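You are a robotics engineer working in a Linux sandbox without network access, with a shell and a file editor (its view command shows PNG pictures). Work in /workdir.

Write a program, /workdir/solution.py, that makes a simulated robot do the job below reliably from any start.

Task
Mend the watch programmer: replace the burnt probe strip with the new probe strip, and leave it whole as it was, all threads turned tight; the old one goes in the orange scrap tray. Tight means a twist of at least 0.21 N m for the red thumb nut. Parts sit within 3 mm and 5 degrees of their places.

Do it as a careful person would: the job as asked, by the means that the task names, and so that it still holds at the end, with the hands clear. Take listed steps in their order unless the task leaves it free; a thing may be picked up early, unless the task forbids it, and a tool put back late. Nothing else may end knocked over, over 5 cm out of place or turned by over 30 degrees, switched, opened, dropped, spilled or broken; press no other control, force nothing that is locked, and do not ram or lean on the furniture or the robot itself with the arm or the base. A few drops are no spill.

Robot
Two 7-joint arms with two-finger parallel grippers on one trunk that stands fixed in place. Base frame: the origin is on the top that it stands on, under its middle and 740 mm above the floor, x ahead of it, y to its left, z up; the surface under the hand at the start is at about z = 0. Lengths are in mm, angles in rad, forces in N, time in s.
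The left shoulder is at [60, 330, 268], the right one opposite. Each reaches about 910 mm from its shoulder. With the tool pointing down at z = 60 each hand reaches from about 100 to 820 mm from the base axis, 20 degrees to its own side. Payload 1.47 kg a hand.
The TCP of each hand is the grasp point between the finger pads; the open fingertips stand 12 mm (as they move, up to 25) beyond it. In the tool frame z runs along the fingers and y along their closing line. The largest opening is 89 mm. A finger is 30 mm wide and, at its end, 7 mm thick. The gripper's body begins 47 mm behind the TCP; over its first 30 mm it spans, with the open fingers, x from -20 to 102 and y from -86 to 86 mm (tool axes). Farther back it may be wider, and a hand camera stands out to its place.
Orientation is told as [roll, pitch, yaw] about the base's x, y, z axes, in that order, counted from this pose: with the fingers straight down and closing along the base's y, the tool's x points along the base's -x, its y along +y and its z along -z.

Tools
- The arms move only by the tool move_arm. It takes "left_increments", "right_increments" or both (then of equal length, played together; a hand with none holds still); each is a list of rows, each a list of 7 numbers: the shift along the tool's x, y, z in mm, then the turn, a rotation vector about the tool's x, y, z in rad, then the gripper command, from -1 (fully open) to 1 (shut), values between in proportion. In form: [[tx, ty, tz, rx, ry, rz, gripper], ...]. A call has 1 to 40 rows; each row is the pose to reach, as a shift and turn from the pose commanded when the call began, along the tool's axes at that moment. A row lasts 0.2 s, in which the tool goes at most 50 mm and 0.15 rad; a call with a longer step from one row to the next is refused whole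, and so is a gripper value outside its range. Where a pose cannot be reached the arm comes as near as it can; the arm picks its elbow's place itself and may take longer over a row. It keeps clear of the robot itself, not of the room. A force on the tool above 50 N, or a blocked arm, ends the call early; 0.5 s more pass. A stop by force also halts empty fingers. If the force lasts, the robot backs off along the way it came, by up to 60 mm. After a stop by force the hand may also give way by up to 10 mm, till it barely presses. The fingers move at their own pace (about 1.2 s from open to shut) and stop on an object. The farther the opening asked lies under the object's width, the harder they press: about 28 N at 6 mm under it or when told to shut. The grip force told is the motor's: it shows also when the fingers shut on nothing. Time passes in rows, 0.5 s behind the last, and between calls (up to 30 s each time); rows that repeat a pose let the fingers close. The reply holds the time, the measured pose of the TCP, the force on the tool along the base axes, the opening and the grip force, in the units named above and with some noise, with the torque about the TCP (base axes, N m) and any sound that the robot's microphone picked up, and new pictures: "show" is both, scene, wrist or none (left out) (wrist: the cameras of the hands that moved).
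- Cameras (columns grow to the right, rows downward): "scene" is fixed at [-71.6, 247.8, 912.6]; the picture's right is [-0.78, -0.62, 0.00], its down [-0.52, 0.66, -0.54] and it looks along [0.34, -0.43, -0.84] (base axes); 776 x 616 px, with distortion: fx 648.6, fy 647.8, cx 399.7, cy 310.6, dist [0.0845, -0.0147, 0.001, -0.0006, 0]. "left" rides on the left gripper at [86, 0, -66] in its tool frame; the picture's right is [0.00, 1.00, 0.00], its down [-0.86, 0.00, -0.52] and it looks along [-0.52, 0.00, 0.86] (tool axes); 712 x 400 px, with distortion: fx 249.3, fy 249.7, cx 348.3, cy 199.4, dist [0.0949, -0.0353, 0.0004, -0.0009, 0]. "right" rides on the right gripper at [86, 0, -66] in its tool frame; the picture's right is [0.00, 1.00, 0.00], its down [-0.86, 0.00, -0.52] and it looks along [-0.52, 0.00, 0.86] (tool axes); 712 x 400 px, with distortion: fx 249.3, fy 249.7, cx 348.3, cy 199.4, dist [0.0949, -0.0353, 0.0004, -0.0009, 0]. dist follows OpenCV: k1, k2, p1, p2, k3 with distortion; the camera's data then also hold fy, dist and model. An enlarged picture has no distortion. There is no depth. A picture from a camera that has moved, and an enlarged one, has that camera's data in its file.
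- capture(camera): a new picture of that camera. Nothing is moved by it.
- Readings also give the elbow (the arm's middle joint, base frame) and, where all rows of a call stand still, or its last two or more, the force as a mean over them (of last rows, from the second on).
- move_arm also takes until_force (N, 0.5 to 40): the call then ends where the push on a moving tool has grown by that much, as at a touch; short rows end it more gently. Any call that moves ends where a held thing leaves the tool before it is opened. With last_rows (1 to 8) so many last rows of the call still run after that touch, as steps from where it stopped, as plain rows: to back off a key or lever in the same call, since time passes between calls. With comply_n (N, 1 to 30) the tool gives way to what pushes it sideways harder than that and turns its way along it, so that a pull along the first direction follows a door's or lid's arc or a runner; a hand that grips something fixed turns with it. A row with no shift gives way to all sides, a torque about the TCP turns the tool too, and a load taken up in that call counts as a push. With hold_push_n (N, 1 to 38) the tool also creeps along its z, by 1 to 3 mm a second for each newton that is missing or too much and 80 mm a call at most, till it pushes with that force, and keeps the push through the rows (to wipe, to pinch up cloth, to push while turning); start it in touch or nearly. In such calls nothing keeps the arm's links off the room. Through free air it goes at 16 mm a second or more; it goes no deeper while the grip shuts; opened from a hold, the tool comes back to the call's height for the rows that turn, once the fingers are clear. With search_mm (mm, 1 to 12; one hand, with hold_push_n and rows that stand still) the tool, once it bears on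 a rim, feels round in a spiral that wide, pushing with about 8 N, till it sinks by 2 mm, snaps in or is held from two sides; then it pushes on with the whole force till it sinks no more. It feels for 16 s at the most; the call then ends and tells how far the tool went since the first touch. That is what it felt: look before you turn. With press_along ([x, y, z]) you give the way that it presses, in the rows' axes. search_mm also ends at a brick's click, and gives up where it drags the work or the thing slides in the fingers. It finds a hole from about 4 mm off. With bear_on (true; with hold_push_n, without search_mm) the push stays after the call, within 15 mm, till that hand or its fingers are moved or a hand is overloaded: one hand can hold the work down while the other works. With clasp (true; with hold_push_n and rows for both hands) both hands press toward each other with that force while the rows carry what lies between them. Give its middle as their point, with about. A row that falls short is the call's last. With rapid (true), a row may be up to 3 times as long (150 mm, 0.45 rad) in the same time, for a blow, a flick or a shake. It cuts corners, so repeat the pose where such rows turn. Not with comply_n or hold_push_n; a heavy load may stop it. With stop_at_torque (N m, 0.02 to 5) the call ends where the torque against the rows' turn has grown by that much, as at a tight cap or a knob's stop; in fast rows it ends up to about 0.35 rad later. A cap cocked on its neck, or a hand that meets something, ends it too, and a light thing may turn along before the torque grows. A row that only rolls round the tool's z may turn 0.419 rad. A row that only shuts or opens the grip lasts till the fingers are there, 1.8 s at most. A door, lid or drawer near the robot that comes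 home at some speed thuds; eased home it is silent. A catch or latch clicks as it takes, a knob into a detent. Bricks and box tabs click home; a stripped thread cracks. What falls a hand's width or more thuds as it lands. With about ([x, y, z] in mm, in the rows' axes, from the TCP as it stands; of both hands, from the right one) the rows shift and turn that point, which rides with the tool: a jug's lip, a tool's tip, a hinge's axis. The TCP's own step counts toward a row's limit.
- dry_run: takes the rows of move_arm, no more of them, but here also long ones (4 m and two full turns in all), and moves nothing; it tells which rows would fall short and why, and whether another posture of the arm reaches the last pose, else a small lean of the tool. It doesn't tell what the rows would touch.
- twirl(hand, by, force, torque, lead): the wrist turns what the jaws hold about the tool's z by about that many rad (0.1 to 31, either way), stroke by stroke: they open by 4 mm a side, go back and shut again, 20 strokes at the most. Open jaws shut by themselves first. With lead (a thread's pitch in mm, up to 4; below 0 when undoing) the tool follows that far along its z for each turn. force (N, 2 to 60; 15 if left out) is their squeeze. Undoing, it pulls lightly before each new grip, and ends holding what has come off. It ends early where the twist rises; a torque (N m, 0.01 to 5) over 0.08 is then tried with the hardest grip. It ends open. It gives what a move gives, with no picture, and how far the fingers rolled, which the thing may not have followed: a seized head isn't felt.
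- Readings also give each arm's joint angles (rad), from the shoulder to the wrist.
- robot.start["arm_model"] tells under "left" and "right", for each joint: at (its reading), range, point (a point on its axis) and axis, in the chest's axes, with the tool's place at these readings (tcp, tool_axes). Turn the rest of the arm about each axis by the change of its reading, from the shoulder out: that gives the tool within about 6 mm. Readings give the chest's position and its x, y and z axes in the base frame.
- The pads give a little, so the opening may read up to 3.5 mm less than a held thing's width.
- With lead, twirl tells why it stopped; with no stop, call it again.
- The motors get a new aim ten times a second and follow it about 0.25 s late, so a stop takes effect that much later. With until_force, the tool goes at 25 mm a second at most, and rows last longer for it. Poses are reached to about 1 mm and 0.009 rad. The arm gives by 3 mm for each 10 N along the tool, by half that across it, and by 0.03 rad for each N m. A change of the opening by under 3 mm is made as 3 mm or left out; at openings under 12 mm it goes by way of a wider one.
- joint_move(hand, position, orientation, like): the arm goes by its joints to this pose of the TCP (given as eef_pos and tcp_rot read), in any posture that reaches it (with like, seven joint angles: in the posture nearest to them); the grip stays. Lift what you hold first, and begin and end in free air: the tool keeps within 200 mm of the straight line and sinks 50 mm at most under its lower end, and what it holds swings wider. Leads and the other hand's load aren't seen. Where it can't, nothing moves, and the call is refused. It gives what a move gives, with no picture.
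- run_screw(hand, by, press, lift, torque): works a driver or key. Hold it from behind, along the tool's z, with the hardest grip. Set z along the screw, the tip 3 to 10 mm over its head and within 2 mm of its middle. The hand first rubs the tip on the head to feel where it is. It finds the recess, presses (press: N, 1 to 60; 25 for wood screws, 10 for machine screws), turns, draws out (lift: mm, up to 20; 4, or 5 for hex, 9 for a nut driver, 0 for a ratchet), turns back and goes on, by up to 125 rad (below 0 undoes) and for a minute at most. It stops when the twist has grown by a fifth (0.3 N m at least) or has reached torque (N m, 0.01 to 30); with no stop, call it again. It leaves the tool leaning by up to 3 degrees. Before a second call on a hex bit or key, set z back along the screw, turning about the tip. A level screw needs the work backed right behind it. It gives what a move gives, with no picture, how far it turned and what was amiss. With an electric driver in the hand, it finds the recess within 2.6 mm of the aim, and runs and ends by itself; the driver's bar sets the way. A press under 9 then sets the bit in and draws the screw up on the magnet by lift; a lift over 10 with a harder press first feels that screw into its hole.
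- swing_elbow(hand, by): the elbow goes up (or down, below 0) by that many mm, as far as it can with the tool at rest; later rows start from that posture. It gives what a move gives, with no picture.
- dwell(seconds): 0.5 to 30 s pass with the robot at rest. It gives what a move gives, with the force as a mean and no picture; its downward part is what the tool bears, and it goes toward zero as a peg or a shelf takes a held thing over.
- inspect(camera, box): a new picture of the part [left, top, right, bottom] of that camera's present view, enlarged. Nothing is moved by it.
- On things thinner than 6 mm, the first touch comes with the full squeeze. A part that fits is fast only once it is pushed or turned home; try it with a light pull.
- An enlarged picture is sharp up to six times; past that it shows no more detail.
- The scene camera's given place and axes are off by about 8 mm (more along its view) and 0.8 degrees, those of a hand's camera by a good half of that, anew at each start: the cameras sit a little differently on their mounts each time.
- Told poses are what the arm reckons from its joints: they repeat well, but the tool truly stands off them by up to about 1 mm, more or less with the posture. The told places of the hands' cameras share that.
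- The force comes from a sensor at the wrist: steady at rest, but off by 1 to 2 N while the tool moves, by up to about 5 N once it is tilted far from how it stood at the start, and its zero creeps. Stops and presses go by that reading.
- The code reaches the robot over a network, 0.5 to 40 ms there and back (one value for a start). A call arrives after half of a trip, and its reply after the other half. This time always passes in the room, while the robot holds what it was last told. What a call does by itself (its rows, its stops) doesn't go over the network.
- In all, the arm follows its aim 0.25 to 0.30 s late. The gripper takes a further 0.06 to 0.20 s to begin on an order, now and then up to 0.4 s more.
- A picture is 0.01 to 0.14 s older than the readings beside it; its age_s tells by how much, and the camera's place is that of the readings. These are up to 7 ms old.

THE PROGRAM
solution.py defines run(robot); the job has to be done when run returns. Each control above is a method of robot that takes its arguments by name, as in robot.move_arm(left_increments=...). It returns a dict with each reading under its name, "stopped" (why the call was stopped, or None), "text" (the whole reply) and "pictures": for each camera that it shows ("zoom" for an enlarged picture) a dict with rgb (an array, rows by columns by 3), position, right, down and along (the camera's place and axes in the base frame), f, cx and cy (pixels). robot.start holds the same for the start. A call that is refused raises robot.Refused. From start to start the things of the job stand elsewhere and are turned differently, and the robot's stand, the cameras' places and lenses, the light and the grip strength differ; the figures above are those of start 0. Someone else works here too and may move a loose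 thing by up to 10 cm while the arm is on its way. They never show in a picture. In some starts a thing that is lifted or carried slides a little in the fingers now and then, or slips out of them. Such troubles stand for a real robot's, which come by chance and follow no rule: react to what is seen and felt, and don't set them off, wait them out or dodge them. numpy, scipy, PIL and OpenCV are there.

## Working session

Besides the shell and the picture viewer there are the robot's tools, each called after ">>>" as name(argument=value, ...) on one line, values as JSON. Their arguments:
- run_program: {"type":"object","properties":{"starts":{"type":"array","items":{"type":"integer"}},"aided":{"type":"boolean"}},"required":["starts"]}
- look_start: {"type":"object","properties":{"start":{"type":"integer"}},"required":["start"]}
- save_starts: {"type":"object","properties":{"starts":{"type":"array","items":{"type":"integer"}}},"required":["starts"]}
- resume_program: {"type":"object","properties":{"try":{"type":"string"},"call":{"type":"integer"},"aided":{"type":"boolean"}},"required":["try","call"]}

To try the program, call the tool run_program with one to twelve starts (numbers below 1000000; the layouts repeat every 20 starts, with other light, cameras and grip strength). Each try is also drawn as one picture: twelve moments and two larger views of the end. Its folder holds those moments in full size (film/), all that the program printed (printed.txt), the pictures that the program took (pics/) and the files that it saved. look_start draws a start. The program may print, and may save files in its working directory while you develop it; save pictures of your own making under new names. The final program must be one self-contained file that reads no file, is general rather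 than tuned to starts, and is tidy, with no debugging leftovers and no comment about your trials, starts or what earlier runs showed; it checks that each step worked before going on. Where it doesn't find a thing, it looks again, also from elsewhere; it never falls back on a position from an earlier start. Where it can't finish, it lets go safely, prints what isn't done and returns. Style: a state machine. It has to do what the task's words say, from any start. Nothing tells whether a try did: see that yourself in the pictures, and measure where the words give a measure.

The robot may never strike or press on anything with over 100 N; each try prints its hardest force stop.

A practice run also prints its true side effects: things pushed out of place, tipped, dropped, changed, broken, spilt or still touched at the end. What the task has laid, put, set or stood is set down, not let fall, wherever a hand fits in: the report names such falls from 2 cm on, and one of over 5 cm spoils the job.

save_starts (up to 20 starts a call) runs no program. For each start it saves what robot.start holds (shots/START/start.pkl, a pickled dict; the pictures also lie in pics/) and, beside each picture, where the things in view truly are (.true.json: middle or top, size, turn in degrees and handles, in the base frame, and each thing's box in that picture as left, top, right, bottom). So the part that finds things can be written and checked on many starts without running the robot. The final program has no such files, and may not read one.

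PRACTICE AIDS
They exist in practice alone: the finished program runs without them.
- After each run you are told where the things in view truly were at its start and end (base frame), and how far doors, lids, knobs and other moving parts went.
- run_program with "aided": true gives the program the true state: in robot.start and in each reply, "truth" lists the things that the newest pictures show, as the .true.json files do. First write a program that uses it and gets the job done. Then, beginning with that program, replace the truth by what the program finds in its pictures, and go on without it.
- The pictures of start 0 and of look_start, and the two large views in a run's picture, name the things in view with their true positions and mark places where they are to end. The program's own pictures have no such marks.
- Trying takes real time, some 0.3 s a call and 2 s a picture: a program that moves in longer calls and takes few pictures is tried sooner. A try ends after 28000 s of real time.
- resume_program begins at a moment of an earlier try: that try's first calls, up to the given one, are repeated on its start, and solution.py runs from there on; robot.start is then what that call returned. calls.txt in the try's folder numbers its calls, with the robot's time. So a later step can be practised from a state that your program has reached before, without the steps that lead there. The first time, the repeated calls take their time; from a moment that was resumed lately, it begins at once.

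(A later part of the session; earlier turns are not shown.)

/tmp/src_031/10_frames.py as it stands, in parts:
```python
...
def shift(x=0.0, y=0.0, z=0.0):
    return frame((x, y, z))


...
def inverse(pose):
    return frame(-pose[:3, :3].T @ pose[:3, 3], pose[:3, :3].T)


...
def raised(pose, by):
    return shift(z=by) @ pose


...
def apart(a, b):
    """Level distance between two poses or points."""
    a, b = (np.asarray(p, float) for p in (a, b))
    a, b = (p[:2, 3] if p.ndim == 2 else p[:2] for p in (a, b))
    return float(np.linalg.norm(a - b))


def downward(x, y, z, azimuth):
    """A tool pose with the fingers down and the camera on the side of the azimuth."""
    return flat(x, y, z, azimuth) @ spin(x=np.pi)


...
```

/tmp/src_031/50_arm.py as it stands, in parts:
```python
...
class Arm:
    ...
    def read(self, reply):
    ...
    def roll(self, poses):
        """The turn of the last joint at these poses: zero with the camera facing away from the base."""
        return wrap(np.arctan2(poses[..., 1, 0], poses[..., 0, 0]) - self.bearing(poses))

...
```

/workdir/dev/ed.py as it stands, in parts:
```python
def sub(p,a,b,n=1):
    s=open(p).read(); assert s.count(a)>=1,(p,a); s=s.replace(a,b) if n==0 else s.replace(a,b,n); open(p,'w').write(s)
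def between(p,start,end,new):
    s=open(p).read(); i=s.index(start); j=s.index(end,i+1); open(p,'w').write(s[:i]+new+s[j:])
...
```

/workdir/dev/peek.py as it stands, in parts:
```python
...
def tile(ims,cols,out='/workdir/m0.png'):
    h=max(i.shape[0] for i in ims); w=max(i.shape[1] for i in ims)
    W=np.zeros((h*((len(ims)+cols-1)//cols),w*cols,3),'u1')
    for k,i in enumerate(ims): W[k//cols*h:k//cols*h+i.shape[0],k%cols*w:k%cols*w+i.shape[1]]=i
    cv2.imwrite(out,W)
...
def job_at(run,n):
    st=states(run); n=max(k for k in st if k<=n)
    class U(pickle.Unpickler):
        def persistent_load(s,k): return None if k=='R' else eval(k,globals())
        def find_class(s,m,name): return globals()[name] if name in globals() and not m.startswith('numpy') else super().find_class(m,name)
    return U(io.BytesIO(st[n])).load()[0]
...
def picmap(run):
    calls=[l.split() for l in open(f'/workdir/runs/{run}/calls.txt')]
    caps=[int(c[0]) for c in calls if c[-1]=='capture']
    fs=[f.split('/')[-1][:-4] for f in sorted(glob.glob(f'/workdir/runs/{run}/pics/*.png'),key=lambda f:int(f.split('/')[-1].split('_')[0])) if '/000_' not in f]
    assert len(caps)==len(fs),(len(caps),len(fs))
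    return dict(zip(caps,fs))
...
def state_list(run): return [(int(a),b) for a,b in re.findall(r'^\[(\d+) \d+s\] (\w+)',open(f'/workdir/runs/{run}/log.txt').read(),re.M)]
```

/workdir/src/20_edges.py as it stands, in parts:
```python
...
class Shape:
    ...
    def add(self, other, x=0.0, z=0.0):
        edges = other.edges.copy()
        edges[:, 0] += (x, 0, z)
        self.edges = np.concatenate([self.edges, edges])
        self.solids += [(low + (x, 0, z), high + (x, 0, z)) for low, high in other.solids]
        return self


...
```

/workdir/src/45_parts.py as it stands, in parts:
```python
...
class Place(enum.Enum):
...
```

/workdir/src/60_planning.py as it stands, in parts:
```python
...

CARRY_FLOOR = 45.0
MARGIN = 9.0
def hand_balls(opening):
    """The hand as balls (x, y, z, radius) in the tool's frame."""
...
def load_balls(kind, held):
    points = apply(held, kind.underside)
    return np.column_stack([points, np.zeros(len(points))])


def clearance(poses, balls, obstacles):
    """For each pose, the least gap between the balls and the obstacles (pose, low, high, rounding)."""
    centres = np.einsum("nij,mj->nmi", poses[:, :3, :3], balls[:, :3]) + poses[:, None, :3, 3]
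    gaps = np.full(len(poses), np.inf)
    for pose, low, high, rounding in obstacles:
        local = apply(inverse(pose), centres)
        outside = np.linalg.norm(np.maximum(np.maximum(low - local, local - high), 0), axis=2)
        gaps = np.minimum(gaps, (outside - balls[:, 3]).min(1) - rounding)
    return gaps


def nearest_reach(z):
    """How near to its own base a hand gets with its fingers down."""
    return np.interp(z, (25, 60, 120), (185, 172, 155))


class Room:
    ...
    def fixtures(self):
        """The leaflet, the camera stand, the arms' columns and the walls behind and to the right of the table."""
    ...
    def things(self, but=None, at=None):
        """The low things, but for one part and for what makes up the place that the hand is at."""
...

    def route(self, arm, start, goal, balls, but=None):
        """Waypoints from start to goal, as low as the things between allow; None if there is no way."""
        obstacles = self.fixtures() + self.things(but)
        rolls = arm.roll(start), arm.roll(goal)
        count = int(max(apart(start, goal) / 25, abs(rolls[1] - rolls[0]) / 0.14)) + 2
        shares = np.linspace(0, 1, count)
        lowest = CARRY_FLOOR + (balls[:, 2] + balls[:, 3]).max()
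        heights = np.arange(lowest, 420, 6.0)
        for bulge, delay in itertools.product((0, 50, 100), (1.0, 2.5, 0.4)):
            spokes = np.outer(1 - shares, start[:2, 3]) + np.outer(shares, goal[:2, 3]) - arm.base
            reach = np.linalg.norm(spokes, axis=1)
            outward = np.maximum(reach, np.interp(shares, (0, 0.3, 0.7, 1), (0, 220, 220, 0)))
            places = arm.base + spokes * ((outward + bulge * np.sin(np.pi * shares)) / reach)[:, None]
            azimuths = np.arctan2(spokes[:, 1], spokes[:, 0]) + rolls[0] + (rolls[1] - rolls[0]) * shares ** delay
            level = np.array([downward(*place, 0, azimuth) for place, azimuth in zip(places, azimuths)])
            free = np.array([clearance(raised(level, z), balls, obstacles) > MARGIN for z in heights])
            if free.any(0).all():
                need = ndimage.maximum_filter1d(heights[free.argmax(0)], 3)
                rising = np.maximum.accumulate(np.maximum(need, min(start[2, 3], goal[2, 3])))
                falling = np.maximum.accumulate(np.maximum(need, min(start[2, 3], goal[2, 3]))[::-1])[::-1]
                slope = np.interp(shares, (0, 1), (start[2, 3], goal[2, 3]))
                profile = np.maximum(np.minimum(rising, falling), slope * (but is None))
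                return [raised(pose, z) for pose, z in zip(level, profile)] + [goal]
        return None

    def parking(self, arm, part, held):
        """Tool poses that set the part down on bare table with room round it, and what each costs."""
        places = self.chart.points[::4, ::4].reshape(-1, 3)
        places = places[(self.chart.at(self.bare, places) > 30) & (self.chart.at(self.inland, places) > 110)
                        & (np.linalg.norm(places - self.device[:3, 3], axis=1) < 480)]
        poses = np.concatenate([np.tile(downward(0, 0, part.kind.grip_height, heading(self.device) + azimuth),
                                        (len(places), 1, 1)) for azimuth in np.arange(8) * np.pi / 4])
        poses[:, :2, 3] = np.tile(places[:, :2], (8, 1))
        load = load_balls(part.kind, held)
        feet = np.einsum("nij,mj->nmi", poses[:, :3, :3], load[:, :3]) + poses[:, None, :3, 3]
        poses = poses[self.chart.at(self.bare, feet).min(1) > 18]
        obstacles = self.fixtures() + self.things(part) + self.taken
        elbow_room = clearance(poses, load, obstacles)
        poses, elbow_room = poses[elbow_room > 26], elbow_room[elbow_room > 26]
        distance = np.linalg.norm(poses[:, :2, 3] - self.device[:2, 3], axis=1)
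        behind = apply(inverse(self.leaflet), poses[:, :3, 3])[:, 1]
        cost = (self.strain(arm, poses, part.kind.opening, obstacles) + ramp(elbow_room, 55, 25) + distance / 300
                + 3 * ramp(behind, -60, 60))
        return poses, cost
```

```bash
cd /workdir && sed -n 400,680p src/70_job.py; cat dev/debug.py dev/gather.py dev/peek.py dev/ed.py dev/sm.sh dev/st.py
```

```text
            return State.TIGHTEN
        self.learn_hold()
        if self.on_stud(part.pose):
            return State.UNSCREW
        self.holding, part.place = True, None
        return State.LIFT

    def learn_hold(self):
        """See how the part sits in the fingers while it still rests, as its height and pitch are known then."""
        arm, kind = self.arm, self.part.kind
        views, guess = [arm.look()], self.held.copy()
        guess[[0, 2], 3] = (inverse(arm.pose) @ self.part.pose)[[0, 2], 3]
        pose, _ = fit(kind, arm.pose @ guess, views, (0, 0, 0, 0, 0, 0) if kind is not NUT else (3, 3, 0, 0, 0, 0),
                      (0.05, 1, 0, 0, 0, 0.01) if kind is not NUT else (1.5, 1.5, 0, 0, 0, 0.1))
        seen, self.clarity = refine(kind.shape, pose, views, IN_HAND if kind is not NUT else NUT_IN_HAND)
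        print("   seen %.2f" % self.clarity, (inverse(pose) @ seen)[:3, 3])
        if kind is NUT:
            pose[:3, :3] = seen[:3, :3] = (arm.pose @ guess)[:3, :3]
        self.held, self.seen = inverse(arm.pose) @ pose, inverse(arm.pose) @ seen

    def wrench(self, nut):
        return Wrench(self.arm, nut, self.part.seat[2, 3], self.stroke_window(self.arm)[0])

    def unscrew(self):
        self.part.place, self.part.twist = None, 0.0
        self.wrench(self.part.pose).run_off()
        self.holding = True
        return State.LIFT

    def lift(self):
        """Draw the part straight up, clear of what it stands in."""
        arm, part = self.arm, self.part
        foot = arm.pose @ self.held
        clear = {Place.SEAT: part.seat[2, 3] + part.kind.entry + 6, Place.TRAY: 40, Place.TABLE: 12}
        rise = max(clear[self.room.place_under(foot)] - foot[2, 3], 3)
        if arm.glide(raised(arm.aim, rise), step=5, until_force=15):
            part.pose, self.holding = arm.pose @ self.held, False
            raise Setback(f"the {part.name} sticks")
        self.check_hold()
        return State.CARRY

    def check_hold(self):
        """See whether the part has slid in the fingers."""
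        arm, kind = self.arm, self.part.kind
        views, guess = [arm.look()], arm.pose @ self.seen
        if arm.width < kind.size[1] - 4:
            raise Slipped(f"the {self.part.name} has left the fingers")
        if kind is NUT:
            pose, share = fit(kind, guess, views, (4.5, 4.5, 0, 0, 0, 0), NUT_IN_HAND)
            pose[:3, :3] = guess[:3, :3]
        else:
            pose, share = refine(kind.shape, guess, views, IN_HAND)
            for swing in (0, 0.16, -0.16, 0.32, -0.32, 0.48, -0.48):
                if share < 0.9 * self.clarity:
                    slid, more = fit(kind, guess @ spin(y=swing), views, (9, 0, 6, 0, 0.08, 0), IN_HAND)
                    pose, share = (slid, more) if more > share + 0.05 else (pose, share)
        print("   share %.2f of %.2f" % (share, self.clarity))
        if share < 0.7 * self.clarity:
            self.clarity = 0
            raise Setback(f"the {self.part.name} isn't seen in the fingers as it was")
        seen = inverse(arm.pose) @ pose
        self.seen, self.held = seen, seen @ inverse(self.seen) @ self.held
        if self.target is Place.SEAT and tilt(spin(x=np.pi) @ self.held) > 0.12:
            raise Setback(f"the {self.part.name} has swung in the fingers")

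    # ------------------------------------------------------------ bringing it and setting it down

    def carry(self):
        """Bring the part over its goal."""
        if self.target is Place.TRAY:
            self.aim_at_tray()
        height = self.part.kind.entry + 12 if self.target is Place.SEAT else CARRY_FLOOR
        self.travel(raised(self.goal, height) @ inverse(self.held))
        self.check_hold()
        return State.ENTER if self.target is Place.SEAT else State.LOWER

    def find_tray(self, views, blinds=()):
        """See where the tray stands now. Tells whether it was seen."""
        room = self.room
        score, spot = TRAY_BLOT.find(views, Chart.around(room.tray, 300), blinds=blinds)
        shape = tray_shape()
        if score > 0.45:
            spot = vote(shape, spot, views[:1], (12, 12, 0, 0, 0, 0.08), pitch=3)
            pose, share = refine(shape, spot, views[:1], (5, 5, 1, 0, 0, 0.05), (3, 2, 1.5, 1))
            room.tray = levelled(pose if share > 0.5 else spot, 0)
            print("   tray", round(score, 2), round(share, 2), room.tray[:2, 3], heading(room.tray))
        return score > 0.45

    def aim_at_tray(self):
        """Look at the tray from beside it, where the strip in the hand doesn't hide it."""
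        arm = self.arm
        tool = raised(self.goal @ inverse(self.held), 130)
        sides = [tool @ shift(45, y) @ spin(z=roll) for roll in (0, 0.6, -0.6) for y in (-120, 120)]
        while (pose := self.easiest(sides)) is not None:
            sides = [side for side in sides if side is not pose]
            self.travel(pose)
            view = arm.look()
            view.blinds.append((arm.pose @ self.held, *self.part.kind.box))
            if self.find_tray([view]) or self.find_tray([each.look() for each in self.parked] + [self.scene()]):
                if self.choose_anew(Place.TRAY) or self.choose_anew(Place.TABLE):
                    return
                break
        raise Setback("the hand doesn't get over the tray")

    def enter(self):
        """Feel the part onto the ends of its studs or between its brackets."""
        arm, kind = self.arm, self.part.kind
        if kind is NUT:
            return self.enter_nut()
        height, inside = kind.entry, max(kind.entry - 9, 2)
        for probe in PROBES[self.setbacks % 2]:
            goal = self.goal @ shift(*probe)
            tool = goal @ inverse(self.held)
            arm.settle(raised(tool, height + 4))
            arm.sink(tool[2, 3] + inside - 3, step=1.0, force=3)
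            print("   probe", probe, (arm.pose - tool)[:3, 3].round(1), arm.force, arm.torque)
            height = arm.pose[2, 3] - tool[2, 3]
            if height < inside:
                self.goal = goal
                return State.LOWER if kind is STRIP else State.CENTRE
            arm.glide(raised(arm.aim, 5), rest=1)
            self.check_hold()
        raise Setback(f"the {self.part.name} doesn't go in")

    def centre(self):
        """The studs are thicker below their ends, so feel out the middle of the play before going down."""
        arm = self.arm
        level, neck = arm.aim[2, 3], (self.goal @ inverse(self.held))[2, 3] + self.part.kind.entry - STUD_NECK
        for _ in range(3):
            middle = arm.feel_play(at_height(arm.aim, level), reach=3.2)
            print("   centre", (inverse(self.goal) @ middle @ self.held)[:2, 3], wrap(heading(middle @ self.held) - heading(self.goal)) * 1000)
            arm.settle(middle)
            self.goal = at_height(middle @ self.held, self.goal[2, 3])
            arm.sink(neck - 7, step=1.0, force=3)
            print("   neck", round(arm.pose[2, 3] - neck, 1))
            if arm.pose[2, 3] < neck - 4.5:
                return State.LOWER
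        raise Setback(f"the {self.part.name} doesn't go down its studs")

    def enter_nut(self):
        arm, tool = self.arm, self.goal @ inverse(self.held)
        arm.settle(raised(tool, NUT.entry + 3))
        if not arm.glide(raised(tool, THREAD_LENGTH - 4), step=1.0, until_force=3):
            raise Setback(f"the {self.part.name} misses its stud")
        touch = arm.pose[2, 3] - tool[2, 3]
        if touch > THREAD_LENGTH + 1.5:
            arm.feel_in(push=5, reach=5)
        height = arm.pose[2, 3] - tool[2, 3]
        print("   nut", round(touch, 1), round(height, 1), (arm.pose - tool)[:2, 3], arm.force)
        if height > max(THREAD_LENGTH + 3, touch - 4.5):
            raise Setback(f"the {self.part.name} doesn't go onto its stud")
        return State.SCREW

    def lower(self):
        """Feel the part down till it rests."""
        arm, tool = self.arm, self.goal @ inverse(self.held)
        if self.target is not Place.SEAT:
            arm.glide(raised(tool, arm.aim[2, 3] - tool[2, 3]))
        arm.sink(tool[2, 3] + 8, step=4, force=5)
        arm.sink(tool[2, 3] - 7, step=1.0, force=3)
        print("   down", (arm.pose - tool)[:3, 3].round(1), arm.force, arm.torque)
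        if arm.pose[2, 3] > tool[2, 3] + 10:
            if self.target is Place.TABLE:
                self.room.taken.append((self.goal, *self.part.kind.box, 0))
            raise Setback(f"the {self.part.name} stops short of its place")
        if self.target is Place.SEAT:
            self.check_hold()
            print("   ends", apply(inverse(self.goal) @ arm.pose @ self.held, self.part.kind.ends)[:, 2])
        return State.RELEASE

    def screw(self):
        """Start the nut on its thread and run it down."""
        wrench = self.wrench(self.arm.pose @ self.held)
        wrench.catch()
        self.part.pose, self.holding = self.goal, False
        wrench.run_on()
        return State.RELEASE

    def tighten(self):
        step, nut = self.steps[0], self.part
        wrench = self.wrench(nut.pose)
        wrench.seat()
        if step.twist > SEATED:
            twist = wrench.tighten(step.twist)
            print(f"The {nut.name} stands {twist:.2f} N m.")
            if twist < 0.75 * step.twist:
                raise Setback(f"the {nut.name} doesn't get tight")
        if step.slack:
            wrench.regrip(UNDO)
            wrench.turn(UNDO * step.slack, step=0.1)
        nut.twist = step.twist
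        return State.RELEASE

    def release(self):
        arm = self.arm
        self.part.pose, self.holding = self.goal, False
        arm.grip(self.part.kind.opening)
        clear, above = raised(arm.aim, 25), self.hover(arm.aim)
        arm.follow(line(arm.aim, clear, 12) + line(clear, above) + [above])
        return State.VERIFY

    def verify(self):
        """See that the part lies where it was meant to."""
        part = self.part
        views = self.look_twice() if self.target is Place.SEAT else [self.arm.look()]
        if self.target is Place.TRAY:
            self.find_tray(views)
        pose = self.locate(views, part.pose)
        if pose is not None:
            self.note(pose)
        if pose is None or part.place is not self.target:
            raise Setback(f"the {part.name} isn't seen {self.target.value}")
        return State.NEXT

    # ------------------------------------------------------------ after a setback

    def recover(self):
        """Try again with the part in hand, or set it down; with an empty hand, get clear and look for it."""
        arm, given_up = self.arm, self.setbacks > SETBACKS_A_STEP
        if self.part is None:
            return State.WITHDRAW if self.setbacks > 2 else State.SURVEY
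        if self.holding and self.setbacks <= SETBACKS_A_STEP + 2:
            self.choose_anew(Place.TABLE)
            return State.LIFT
        if self.holding:
            self.holding = False
            arm.sink(self.part.kind.grip_height - 7, step=2, force=4)
        if arm not in self.parked:
            arm.grip(self.part.kind.opening)
            arm.glide(at_height(arm.aim, max(arm.aim[2, 3], 220)), rest=1)
        return State.WITHDRAW if given_up else State.FIND

    def find(self):
        """Look for the part round where it was last."""
        arm, part = self.arm, self.part
        if arm in self.parked:
            return State.SEARCH
        views, seat = self.look_twice(), self.seat_for(arm)
        guesses = [levelled(part.pose, 0)]
        if apart(part.pose, seat) < 60:
            guesses = [raised(facing_like(seat, part.pose), z) for z in np.arange(0, part.kind.entry + 6, 8)] + guesses
        for guess in guesses:
            pose = self.locate(views, guess, 160 * (guess is guesses[-1]))
            if pose is not None:
                self.note(pose)
                return State.NEXT
        return State.SEARCH

    def search(self):
        """Look for the part all over the table."""
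        part, room = self.part, self.room
        for swing in (0.0, 0.6, 1.1):
            score, pose = part.kind.blot.find(self.overview(swing), room.chart, blinds=room.blinds(part))
            if score > 0.4:
                part.pose, part.place = facing_like(pose, part.pose), None
                return State.PLAN
        raise Setback(f"the {part.name} is nowhere to be seen")

    # ------------------------------------------------------------ the end

    def inspect(self):
        """A last look at the whole programmer."""
        views = self.views_round(self.room.device, (-0.7, 0.7))
        _, share = refine(whole_shape(), self.device_for[self.arm], views, (1, 1, 1, 0, 0, 0.005))
        print("   whole", share)
        print("The programmer is whole again." if share > 0.5 else "The programmer doesn't look as it did.")
        return State.WITHDRAW

    def withdraw(self):
        for step in self.steps:
            print(f"Not done: {step}.")
        for arm in sorted(self.arms, key=lambda each: each is not self.arm):
            self.park(arm)
        return State.END


def run(robot):
    Job(robot).run()


# ======== development wrapper
import pickle, io, time
np.set_printoptions(precision=2, suppress=True, linewidth=200)
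RESUME = None
STOP = None
class Counting:
    def __init__(s, r): s.__dict__.update(r=r, n=0, clock=0, truth=[], last=None)
    def __getattr__(s, k):
        v = getattr(s.r, k)
        if k in ("start", "Refused"): return v
        def f(**kw):
            s.n += 1
            rep = v(**kw); s.clock = rep.get("clock", s.clock)
            if rep.get("truth"):
                for t in rep["truth"]:
                    if t["name"] in ("leaflet", "orange scrap tray") and "centre" in t:
                        o = s.__dict__.setdefault("was", {}).get(t["name"], t["centre"]); s.was[t["name"]] = t["centre"]
                        if np.linalg.norm(np.subtract(o, t["centre"])) > 3: print("   !! MOVED", s.n, t["name"], o, t["centre"])
                s.truth = rep["truth"]
            t = rep.get("text", "")
            for l in t.split("\n"):
                if "sound" in l or "out of reach" in l or ("fall short" in l): print("   !!", s.n, l[:170])
            if rep.get("stopped") and "as was asked" not in rep["stopped"]: print("   !!", s.n, rep["stopped"][:150])
            return rep
        return f
_fit = fit
def fit(kind, guess, views, spans, freedom):
    p, sh = _fit(kind, guess, views, spans, freedom)
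    d = inverse(guess) @ p
    print("   fit %.2f" % sh, d[:3, 3].round(1), (1000 * rotvec(d[:3, :3])).round().astype(int), "at", p[:3, 3].round(1))
    return p, sh
_cal = calibrate
def calibrate(views, guess, camera):
    p, sh = _cal(views, guess, camera)
    print("   cal %.2f n=%d" % (sh, len(views)), camera.error[:3], (1000 * camera.error[3:]).round(), p[:2, 3], "%.4f" % heading(p))
    return p, sh
_tighten = Wrench.turn
def _turn(self, angle, step=0.4, **stops):
    r0 = self.arm.roll(self.arm.aim); s = _tighten(self, angle, step, **stops)
    LOG.append(f"{self.arm.roll(self.arm.aim) - r0:.2f}:{self.arm.torque[2]:.2f}:{np.linalg.norm(self.arm.force[:2]):.0f}" if abs(angle) > 0.06 else f"{self.arm.torque[2]:.2f}")
    return s
LOG = []
Wrench.turn = _turn
_ch = Job.check_hold
def _check(self):
    h0 = self.held.copy()
    try: _ch(self)
    finally:
        d = inverse(h0) @ self.held; p = self.arm.pose @ self.held
        c = apply(p, (0, 0, {BAR: 9, PLATE: 5.7, STRIP: 10, NUT: 9.5}[self.part.kind]))
        t = true_of(self, self.part.name.replace("left ", "").replace("right ", ""), c)
        s = f"   hold d {d[:3, 3].round(1)} {(1000 * rotvec(d[:3, :3])).round().astype(int)}"
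        if t: s += f" | true-est {((np.array(t['centre']) - c) @ self.arm.pose[:3, :3]).round(1)} span {t['foot_top_z'][1] - t['foot_top_z'][0]:.0f} est tilt {1000 * tilt(p):.0f}"
        print(s)
Job.check_hold = _check
KINDS = dict(NUT=NUT, BAR=BAR, PLATE=PLATE, STRIP=STRIP)
def run(robot):
    import sys, traceback
    out = sys.stdout; sys.stdout = open("log.txt", "w", buffering=1)
    try: _run(robot)
    except Exception: traceback.print_exc(file=sys.stdout)
    finally:
        sys.stdout.close(); sys.stdout = out
        L = [l.strip()[:110] for l in open("log.txt") if any(k in l for k in ("Setback", "MOVED", "Error", "SUMMARY"))]
        print("\n".join(L if len(L) < 9 else L[:6] + [f"... {len(L)}"] + L[-2:]))
def _run(robot):
    R = Counting(robot)
    class P(pickle.Pickler):
        def persistent_id(s, o):
            if o is R: return "R"
            if isinstance(o, Kind): return [k for k, v in KINDS.items() if v is o][0]
            if isinstance(o, enum.Enum): return type(o).__name__ + "." + o.name
            if isinstance(o, View): return "None"
            if isinstance(o, type) and o.__module__ == Job.__module__: return o.__name__
    class U(pickle.Unpickler):
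        def persistent_load(s, k): return R if k == "R" else eval(k)
    saved = {}
    if RESUME:
        job, state = U(io.BytesIO(pickle.load(open(f"/workdir/runs/{RESUME[0]}/states.pkl", "rb"))[RESUME[1]])).load()
        R.n = RESUME[1]
        if "prepare" in globals(): state = prepare(job, state) or state
    else:
        job, state = Job(R), State.SURVEY
    try:
        while state is not State.END:
            b = io.BytesIO(); P(b).dump((job, state)); saved[R.n] = b.getvalue()
            extra = ""
            if state is State.SIGHT:
                extra = f"{job.arm.side} tool {inverse(job.held)[:2, 3].round()} roll {job.arm.roll(job.pose_for(job.arm) @ inverse(job.held)):.1f} -> {job.target.name} {job.goal[:2, 3].round()} {np.degrees(heading(job.goal)):.0f} roll {job.arm.roll(job.goal @ inverse(job.held)):.1f}"
            if state not in (State.NEXT, State.PLAN): print(f"[{R.n} {R.clock:.0f}s] {state.name} {job.part.name if job.part and state is State.SIGHT else ''} {extra}")
            if STOP and STOP(job, state): break
            state = job.advance(state)
            if LOG: print("   turns", " ".join(LOG)); LOG.clear()
        print("SUMMARY calls", R.n, "clock", round(R.clock), "left", [str(s) for s in job.steps][:1])
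    finally:
        pickle.dump(saved, open("states.pkl", "wb"))
def true_of(job, name, near):
    c=[t for t in job.robot.truth if name in t["name"] and "centre" in t]
    return min(c,key=lambda t:np.linalg.norm(np.array(t["centre"])-near)) if c else None

def _find(self):
    self.views_round(self.part.pose, ALL_ROUND)
    t = true_of(self, self.part.name.replace("left ", "").replace("right ", ""), self.part.pose[:3, 3])
    print("SUMMARY fell", self.part.name, "from", self.part.pose[:3, 3].round(), "to", self.target.name, t and {k: t[k] for k in ("centre", "yaw", "tilt", "foot_top_z")})
    pickle.dump(self.robot.truth, open("truth.pkl", "wb"))
    return State.END
Job.find = _find
"""Offline access to a run: job states, pictures, overlays."""
import glob, io, json, pickle, sys, types
for _f in sorted(glob.glob('/workdir/src/*.py')): exec(open(_f).read())
np.set_printoptions(precision=2,suppress=True,linewidth=180)
def loadpic(path):
    p=json.load(open(path.replace('.png','.json'))); p['rgb']=cv2.imread(path)[...,::-1].copy(); return p
def overlay(view,items,sc=1):
    im=cv2.resize(view.rgb.astype('u1')[...,::-1],None,fx=sc,fy=sc,interpolation=cv2.INTER_CUBIC)
    for shape,pose in items:
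        s=Scan(view,shape,pose,1)
        if s.count:
            for u in s.origin: cv2.circle(im,tuple(np.rint(((u+.5)*sc-.5)*16).astype(int)),16,(0,255,255),-1,cv2.LINE_AA,4)
    return im
def tile(ims,cols,out='/workdir/m0.png'):
    h=max(i.shape[0] for i in ims); w=max(i.shape[1] for i in ims)
    W=np.zeros((h*((len(ims)+cols-1)//cols),w*cols,3),'u1')
    for k,i in enumerate(ims): W[k//cols*h:k//cols*h+i.shape[0],k%cols*w:k%cols*w+i.shape[1]]=i
    cv2.imwrite(out,W)
def ortho(view,pose,xr,yr,z,res):
    X,Y=np.meshgrid(np.arange(xr[0],xr[1],res),np.arange(yr[1],yr[0],-res))
    return view.sample(view.rgb,view.project(apply(pose,np.dstack([X,Y,X*0+z])))).astype('u1')[...,::-1].copy()
def states(run): return pickle.load(open(f'/workdir/runs/{run}/states.pkl','rb'))
def job_at(run,n):
    st=states(run); n=max(k for k in st if k<=n)
    class U(pickle.Unpickler):
        def persistent_load(s,k): return None if k=='R' else eval(k,globals())
        def find_class(s,m,name): return globals()[name] if name in globals() and not m.startswith('numpy') else super().find_class(m,name)
    return U(io.BytesIO(st[n])).load()[0]
def view_of(run,name,job,width=None):
    side=name.split('_')[1]
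    arm=[a for a in job.arms if a.side==side]
    v=View(loadpic(f'/workdir/runs/{run}/pics/{name}.png'), arm[0].camera if arm else job.scene_camera)
    if arm:
        axes=np.column_stack([(0,1,0),(-.857,0,-.516),(-.516,0,.857)])
        v.tool=v.told@inverse(frame((86,0,-66),turn(rotvec(axes))))
        if width:
            a=types.SimpleNamespace(width=width,pose=v.tool); v.blinds=Arm.fingers(a)
    return v
def picmap(run):
    calls=[l.split() for l in open(f'/workdir/runs/{run}/calls.txt')]
    caps=[int(c[0]) for c in calls if c[-1]=='capture']
    fs=[f.split('/')[-1][:-4] for f in sorted(glob.glob(f'/workdir/runs/{run}/pics/*.png'),key=lambda f:int(f.split('/')[-1].split('_')[0])) if '/000_' not in f]
    assert len(caps)==len(fs),(len(caps),len(fs))
    return dict(zip(caps,fs))
def held_view(run,c,m):
    job=job_at(run,c); arm=job.arm
    v=View(loadpic(f'/workdir/runs/{run}/pics/{m[c]}.png'),arm.camera,arm.fingers()); return job,v
import re
def state_list(run): return [(int(a),b) for a,b in re.findall(r'^\[(\d+) \d+s\] (\w+)',open(f'/workdir/runs/{run}/log.txt').read(),re.M)]
def sub(p,a,b,n=1):
    s=open(p).read(); assert s.count(a)>=1,(p,a); s=s.replace(a,b) if n==0 else s.replace(a,b,n); open(p,'w').write(s)
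def between(p,start,end,new):
    s=open(p).read(); i=s.index(start); j=s.index(end,i+1); open(p,'w').write(s[:i]+new+s[j:])
J='/workdir/src/70_job.py'; A='/workdir/src/50_arm.py'; W='/workdir/src/55_wrench.py'; G='/workdir/src/60_planning.py'; P='/workdir/src/45_parts.py'; S='/workdir/src/30_shapes.py'; C='/workdir/src/40_colours.py'; E='/workdir/src/20_edges.py'; F='/workdir/src/10_frames.py'; H='/workdir/src/00_header.py'; D='/workdir/dev/debug.py'
#!/bin/bash
# summary of runs: dev/sm.sh 027
for d in /workdir/runs/$1_start*; do echo "== $(basename $d)"; grep -E "Setback|MOVED|sound|Traceback|Error|SUMMARY|left the tool|passed its limit|doesn't look" $d/log.txt | cut -c1-${2:-130} | head -${3:-14}; done
import sys,glob,re,numpy as np
np.set_printoptions(precision=1,suppress=True)
for d in sorted(glob.glob(f'/workdir/runs/{sys.argv[1]}_start*'),key=lambda d:int(d.split('start')[1])):
    part=side=None; B={}; ev=[]
    for l in open(d+'/log.txt'):
        m=re.search(r'SIGHT (.*?) (left|right) tool',l)
        if m: part,side=m.group(1).split()[-1],m.group(2)
        m=re.search(r'true-est \[(.*?)\]',l)
        if m: B.setdefault(side[0]+':'+part,[]).append(np.array(m.group(1).split(),float))
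        m=re.search(r'probe \(.*\) \[(.*?)\]',l)
        if m: ev.append(f'{part[0]}{float(m.group(1).split()[2]):.0f}')
        m=re.search(r'centre \[(.*?)\] (\S+)',l)
        if m: ev.append('c(%.1f,%.1f,%.0f)'%(*map(float,m.group(1).split()),float(m.group(2))))
        m=re.search(r'neck (\S+)',l)
        if m and float(m.group(1))>-4.5: ev.append('NECK'+m.group(1))
        m=re.search(r'   ends \[(.*?)\]',l)
        if m: ev.append('e(%.1f,%.1f)'%tuple(map(float,m.group(1).split())))
        m=re.search(r'   nut (\S+) (\S+)',l)
        if m: ev.append(f'n{float(m.group(1)):.0f}')
        m=re.search(r'stands (\S+) N',l)
        if m: ev.append(m.group(1))
    print(d.split('start')[1],' '.join(ev))
```

```bash
cd /workdir && ls runs/033_start1/ runs/033_start1/pics | tail -22; cat > /tmp/a.py <<'E'
exec(open('/workdir/dev/peek.py').read())
ims=[]
for run in ['033_start1','033_start16','033_start17','033_start14']:
    m=picmap(run); c=sorted(m)[-3]
    ims.append(cv2.imread(f'/workdir/runs/{run}/pics/{m[c]}.png'))
tile(ims,2)
E
python3 /tmp/a.py; python3 -c "
import json
for t in json.load(open('/workdir/start0/pics/000_scene.true.json')) if __import__('os').path.exists('/workdir/start0/pics/000_scene.true.json') else []: print(t)
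"; ls shots/0 shots/0/pics
```

```text
180_left.json
180_left.png
183_left.json
183_left.png
190_left.json
190_left.png
196_right.json
196_right.png
202_right.json
202_right.png
205_right.json
205_right.png
207_right.json
207_right.png
213_right.json
213_right.png
215_right.json
215_right.png
217_right.json
217_right.png
220_right.json
220_right.png
shots/0:
pics
start.pkl

shots/0/pics:
000_left.json
000_left.png
000_left.true.json
000_right.json
000_right.png
000_right.true.json
000_scene.json
000_scene.png
000_scene.true.json
```

View /workdir/m0.png

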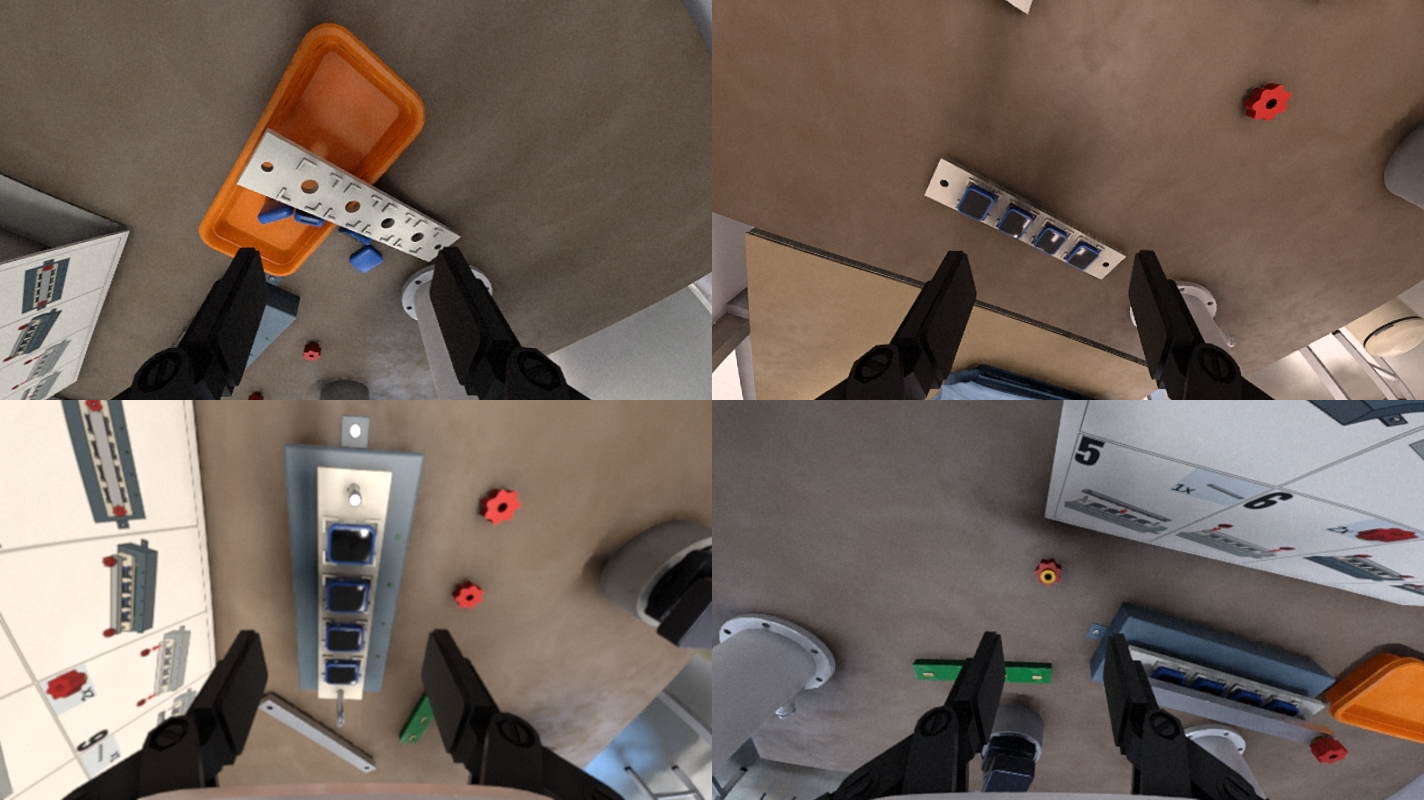

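```bash
cd /workdir && cp -r src /tmp/src_033 && cat > /tmp/e.py <<'E'
exec(open('/workdir/dev/ed.py').read())
sub(G,"CARRY_FLOOR = 45.0","CARRY_FLOOR = 24.0")
between(G,"    def route(self","    def parking(self",'''    def route(self, arm, start, goal, balls, but=None):
        """The lowest and shortest way from start to goal: what it costs, and its waypoints. None if there is none."""
        rolls, chord = (arm.roll(start), arm.roll(goal)), (goal - start)[:2, 3]
        shares = np.linspace(0, 1, int(max(apart(start, goal) / 22, abs(rolls[1] - rolls[0]) / 0.14)) + 2)
        ways = []
        for bulge, delay in itertools.product((0, -0.2, 0.2, -0.45, 0.45), (1.0, 2.5, 0.4)):
            spokes = (start[:2, 3] - arm.base + np.outer(shares, chord)
                      + np.outer(bulge * np.sin(np.pi * shares), (-chord[1], chord[0])))
            reach = np.linalg.norm(spokes, axis=1)
            least, most = (np.interp(shares, (0, 0.3, 0.7, 1), (reach[0], limit, limit, reach[-1])) for limit in (210, 600))
            spokes *= (np.clip(reach, least, most) / reach)[:, None]
            azimuths = np.arctan2(spokes[:, 1], spokes[:, 0]) + rolls[0] + (rolls[1] - rolls[0]) * shares ** delay
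            ways.append([downward(*place, 0, azimuth) for place, azimuth in zip(arm.base + spokes, azimuths)])
        ways, depth = np.array(ways), (balls[:, 2] + balls[:, 3]).max()
        floor = np.interp(shares, (0, 1), (start[2, 3], goal[2, 3])) if but is None else goal[2, 3] * (shares == 1)
        need = lowest_free(ways.reshape(-1, 4, 4), CARRY_FLOOR + depth, balls, self.fixtures() + self.things(but))
        need = ndimage.maximum_filter1d(need.reshape(len(ways), -1), 3, axis=1)
        need = np.maximum(need, np.maximum(floor, min(start[2, 3], goal[2, 3])))
        ways[:, :, 2, 3] = np.minimum(np.maximum.accumulate(need, 1), np.maximum.accumulate(need[:, ::-1], 1)[:, ::-1])
        ways = ways[np.isfinite(need).all(1)]
        if not len(ways):
            return None
        strides = np.linalg.norm(np.diff(ways[:, :, :3, 3], axis=1), axis=2) + 150 * np.linalg.norm(np.diff(ways[:, :, :2, 0], axis=1), axis=2) / 2
        costs = (strides * (ways[:, 1:, 2, 3] - depth + 30)).sum(1) / 20000
        return costs.min(), [*ways[costs.argmin()], goal]

''')
sub(G,'''def nearest_reach(z):''','''def lowest_free(poses, floor, balls, obstacles):
    """How far each pose has to be raised, from floor on, for the balls to clear the obstacles; infinite if in vain."""
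    need = np.full(len(poses), np.inf)
    for z in np.r_[np.arange(floor, floor + 130, 6.0), np.arange(floor + 130, 420, 20.0)]:
        left = np.flatnonzero(np.isinf(need))
        if len(left):
            need[left[clearance(raised(poses[left], z), balls, obstacles) > MARGIN]] = z
    return need


def nearest_reach(z):''')
between(G,"def clearance(","def lowest_free",'''def clearance(poses, balls, obstacles):
    """For each pose, the least gap between the balls and the obstacles (pose, low, high, rounding)."""
    centres = (poses[:, :3, :3] @ balls[:, :3].T + poses[:, :3, 3:]).transpose(1, 0, 2).astype(np.float32)
    gaps = np.full(centres.shape[1:], np.inf, np.float32)
    for pose, low, high, rounding in obstacles:
        back = inverse(pose @ shift(*np.add(low, high) / 2)).astype(np.float32)
        local = np.tensordot(back[:3, :3], centres, 1) + back[:3, 3, None, None]
        outside = np.maximum(np.abs(local) - np.subtract(high, low).astype(np.float32)[:, None, None] / 2, 0)
        gaps = np.minimum(gaps, np.sqrt((outside ** 2).sum(0)) - rounding)
    return (gaps - balls[:, 3]).min(1)


''')
E
python3 /tmp/e.py; cat > /tmp/a.py <<'E'
exec(open('/workdir/dev/peek.py').read())
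import time
run='033_start1'
for n,s in state_list(run):
    if s=='CARRY':
        job=job_at(run,n); arm=job.arm
        balls=np.vstack([hand_balls(arm.opening), load_balls(job.part.kind, job.held)])
        height = job.part.kind.entry + 12 if job.target is Place.SEAT else CARRY_FLOOR
        t=time.time(); c,w=job.room.route(arm,arm.aim,raised(job.goal,height)@inverse(job.held),balls,job.part)
        print(n,job.part.name,'%.2fs'%(time.time()-t),'cost %.2f'%c,len(w),[int((p@job.held)[2,3]) for p in w])
E
python3 /tmp/a.py
```

```text
78 left thumb nut 0.03s cost 1.60 18 [114, 114, 114, 108, 78, 54, 54, 48, 24, 24, 24, 24, 24, 24, 24, 24, 24, 24]
124 right thumb nut 0.03s cost 1.64 16 [114, 114, 114, 96, 96, 96, 78, 54, 54, 54, 30, 24, 24, 24, 24, 23]
147 clamp bar 0.04s cost 3.09 21 [114, 114, 114, 114, 114, 114, 114, 114, 114, 114, 108, 54, 30, 30, 30, 30, 30, 24, 24, 24, 23]
172 nest plate 0.04s cost 3.57 24 [114, 114, 114, 114, 114, 114, 114, 108, 72, 54, 48, 48, 48, 48, 48, 48, 48, 48, 48, 48, 48, 48, 24, 23]
```

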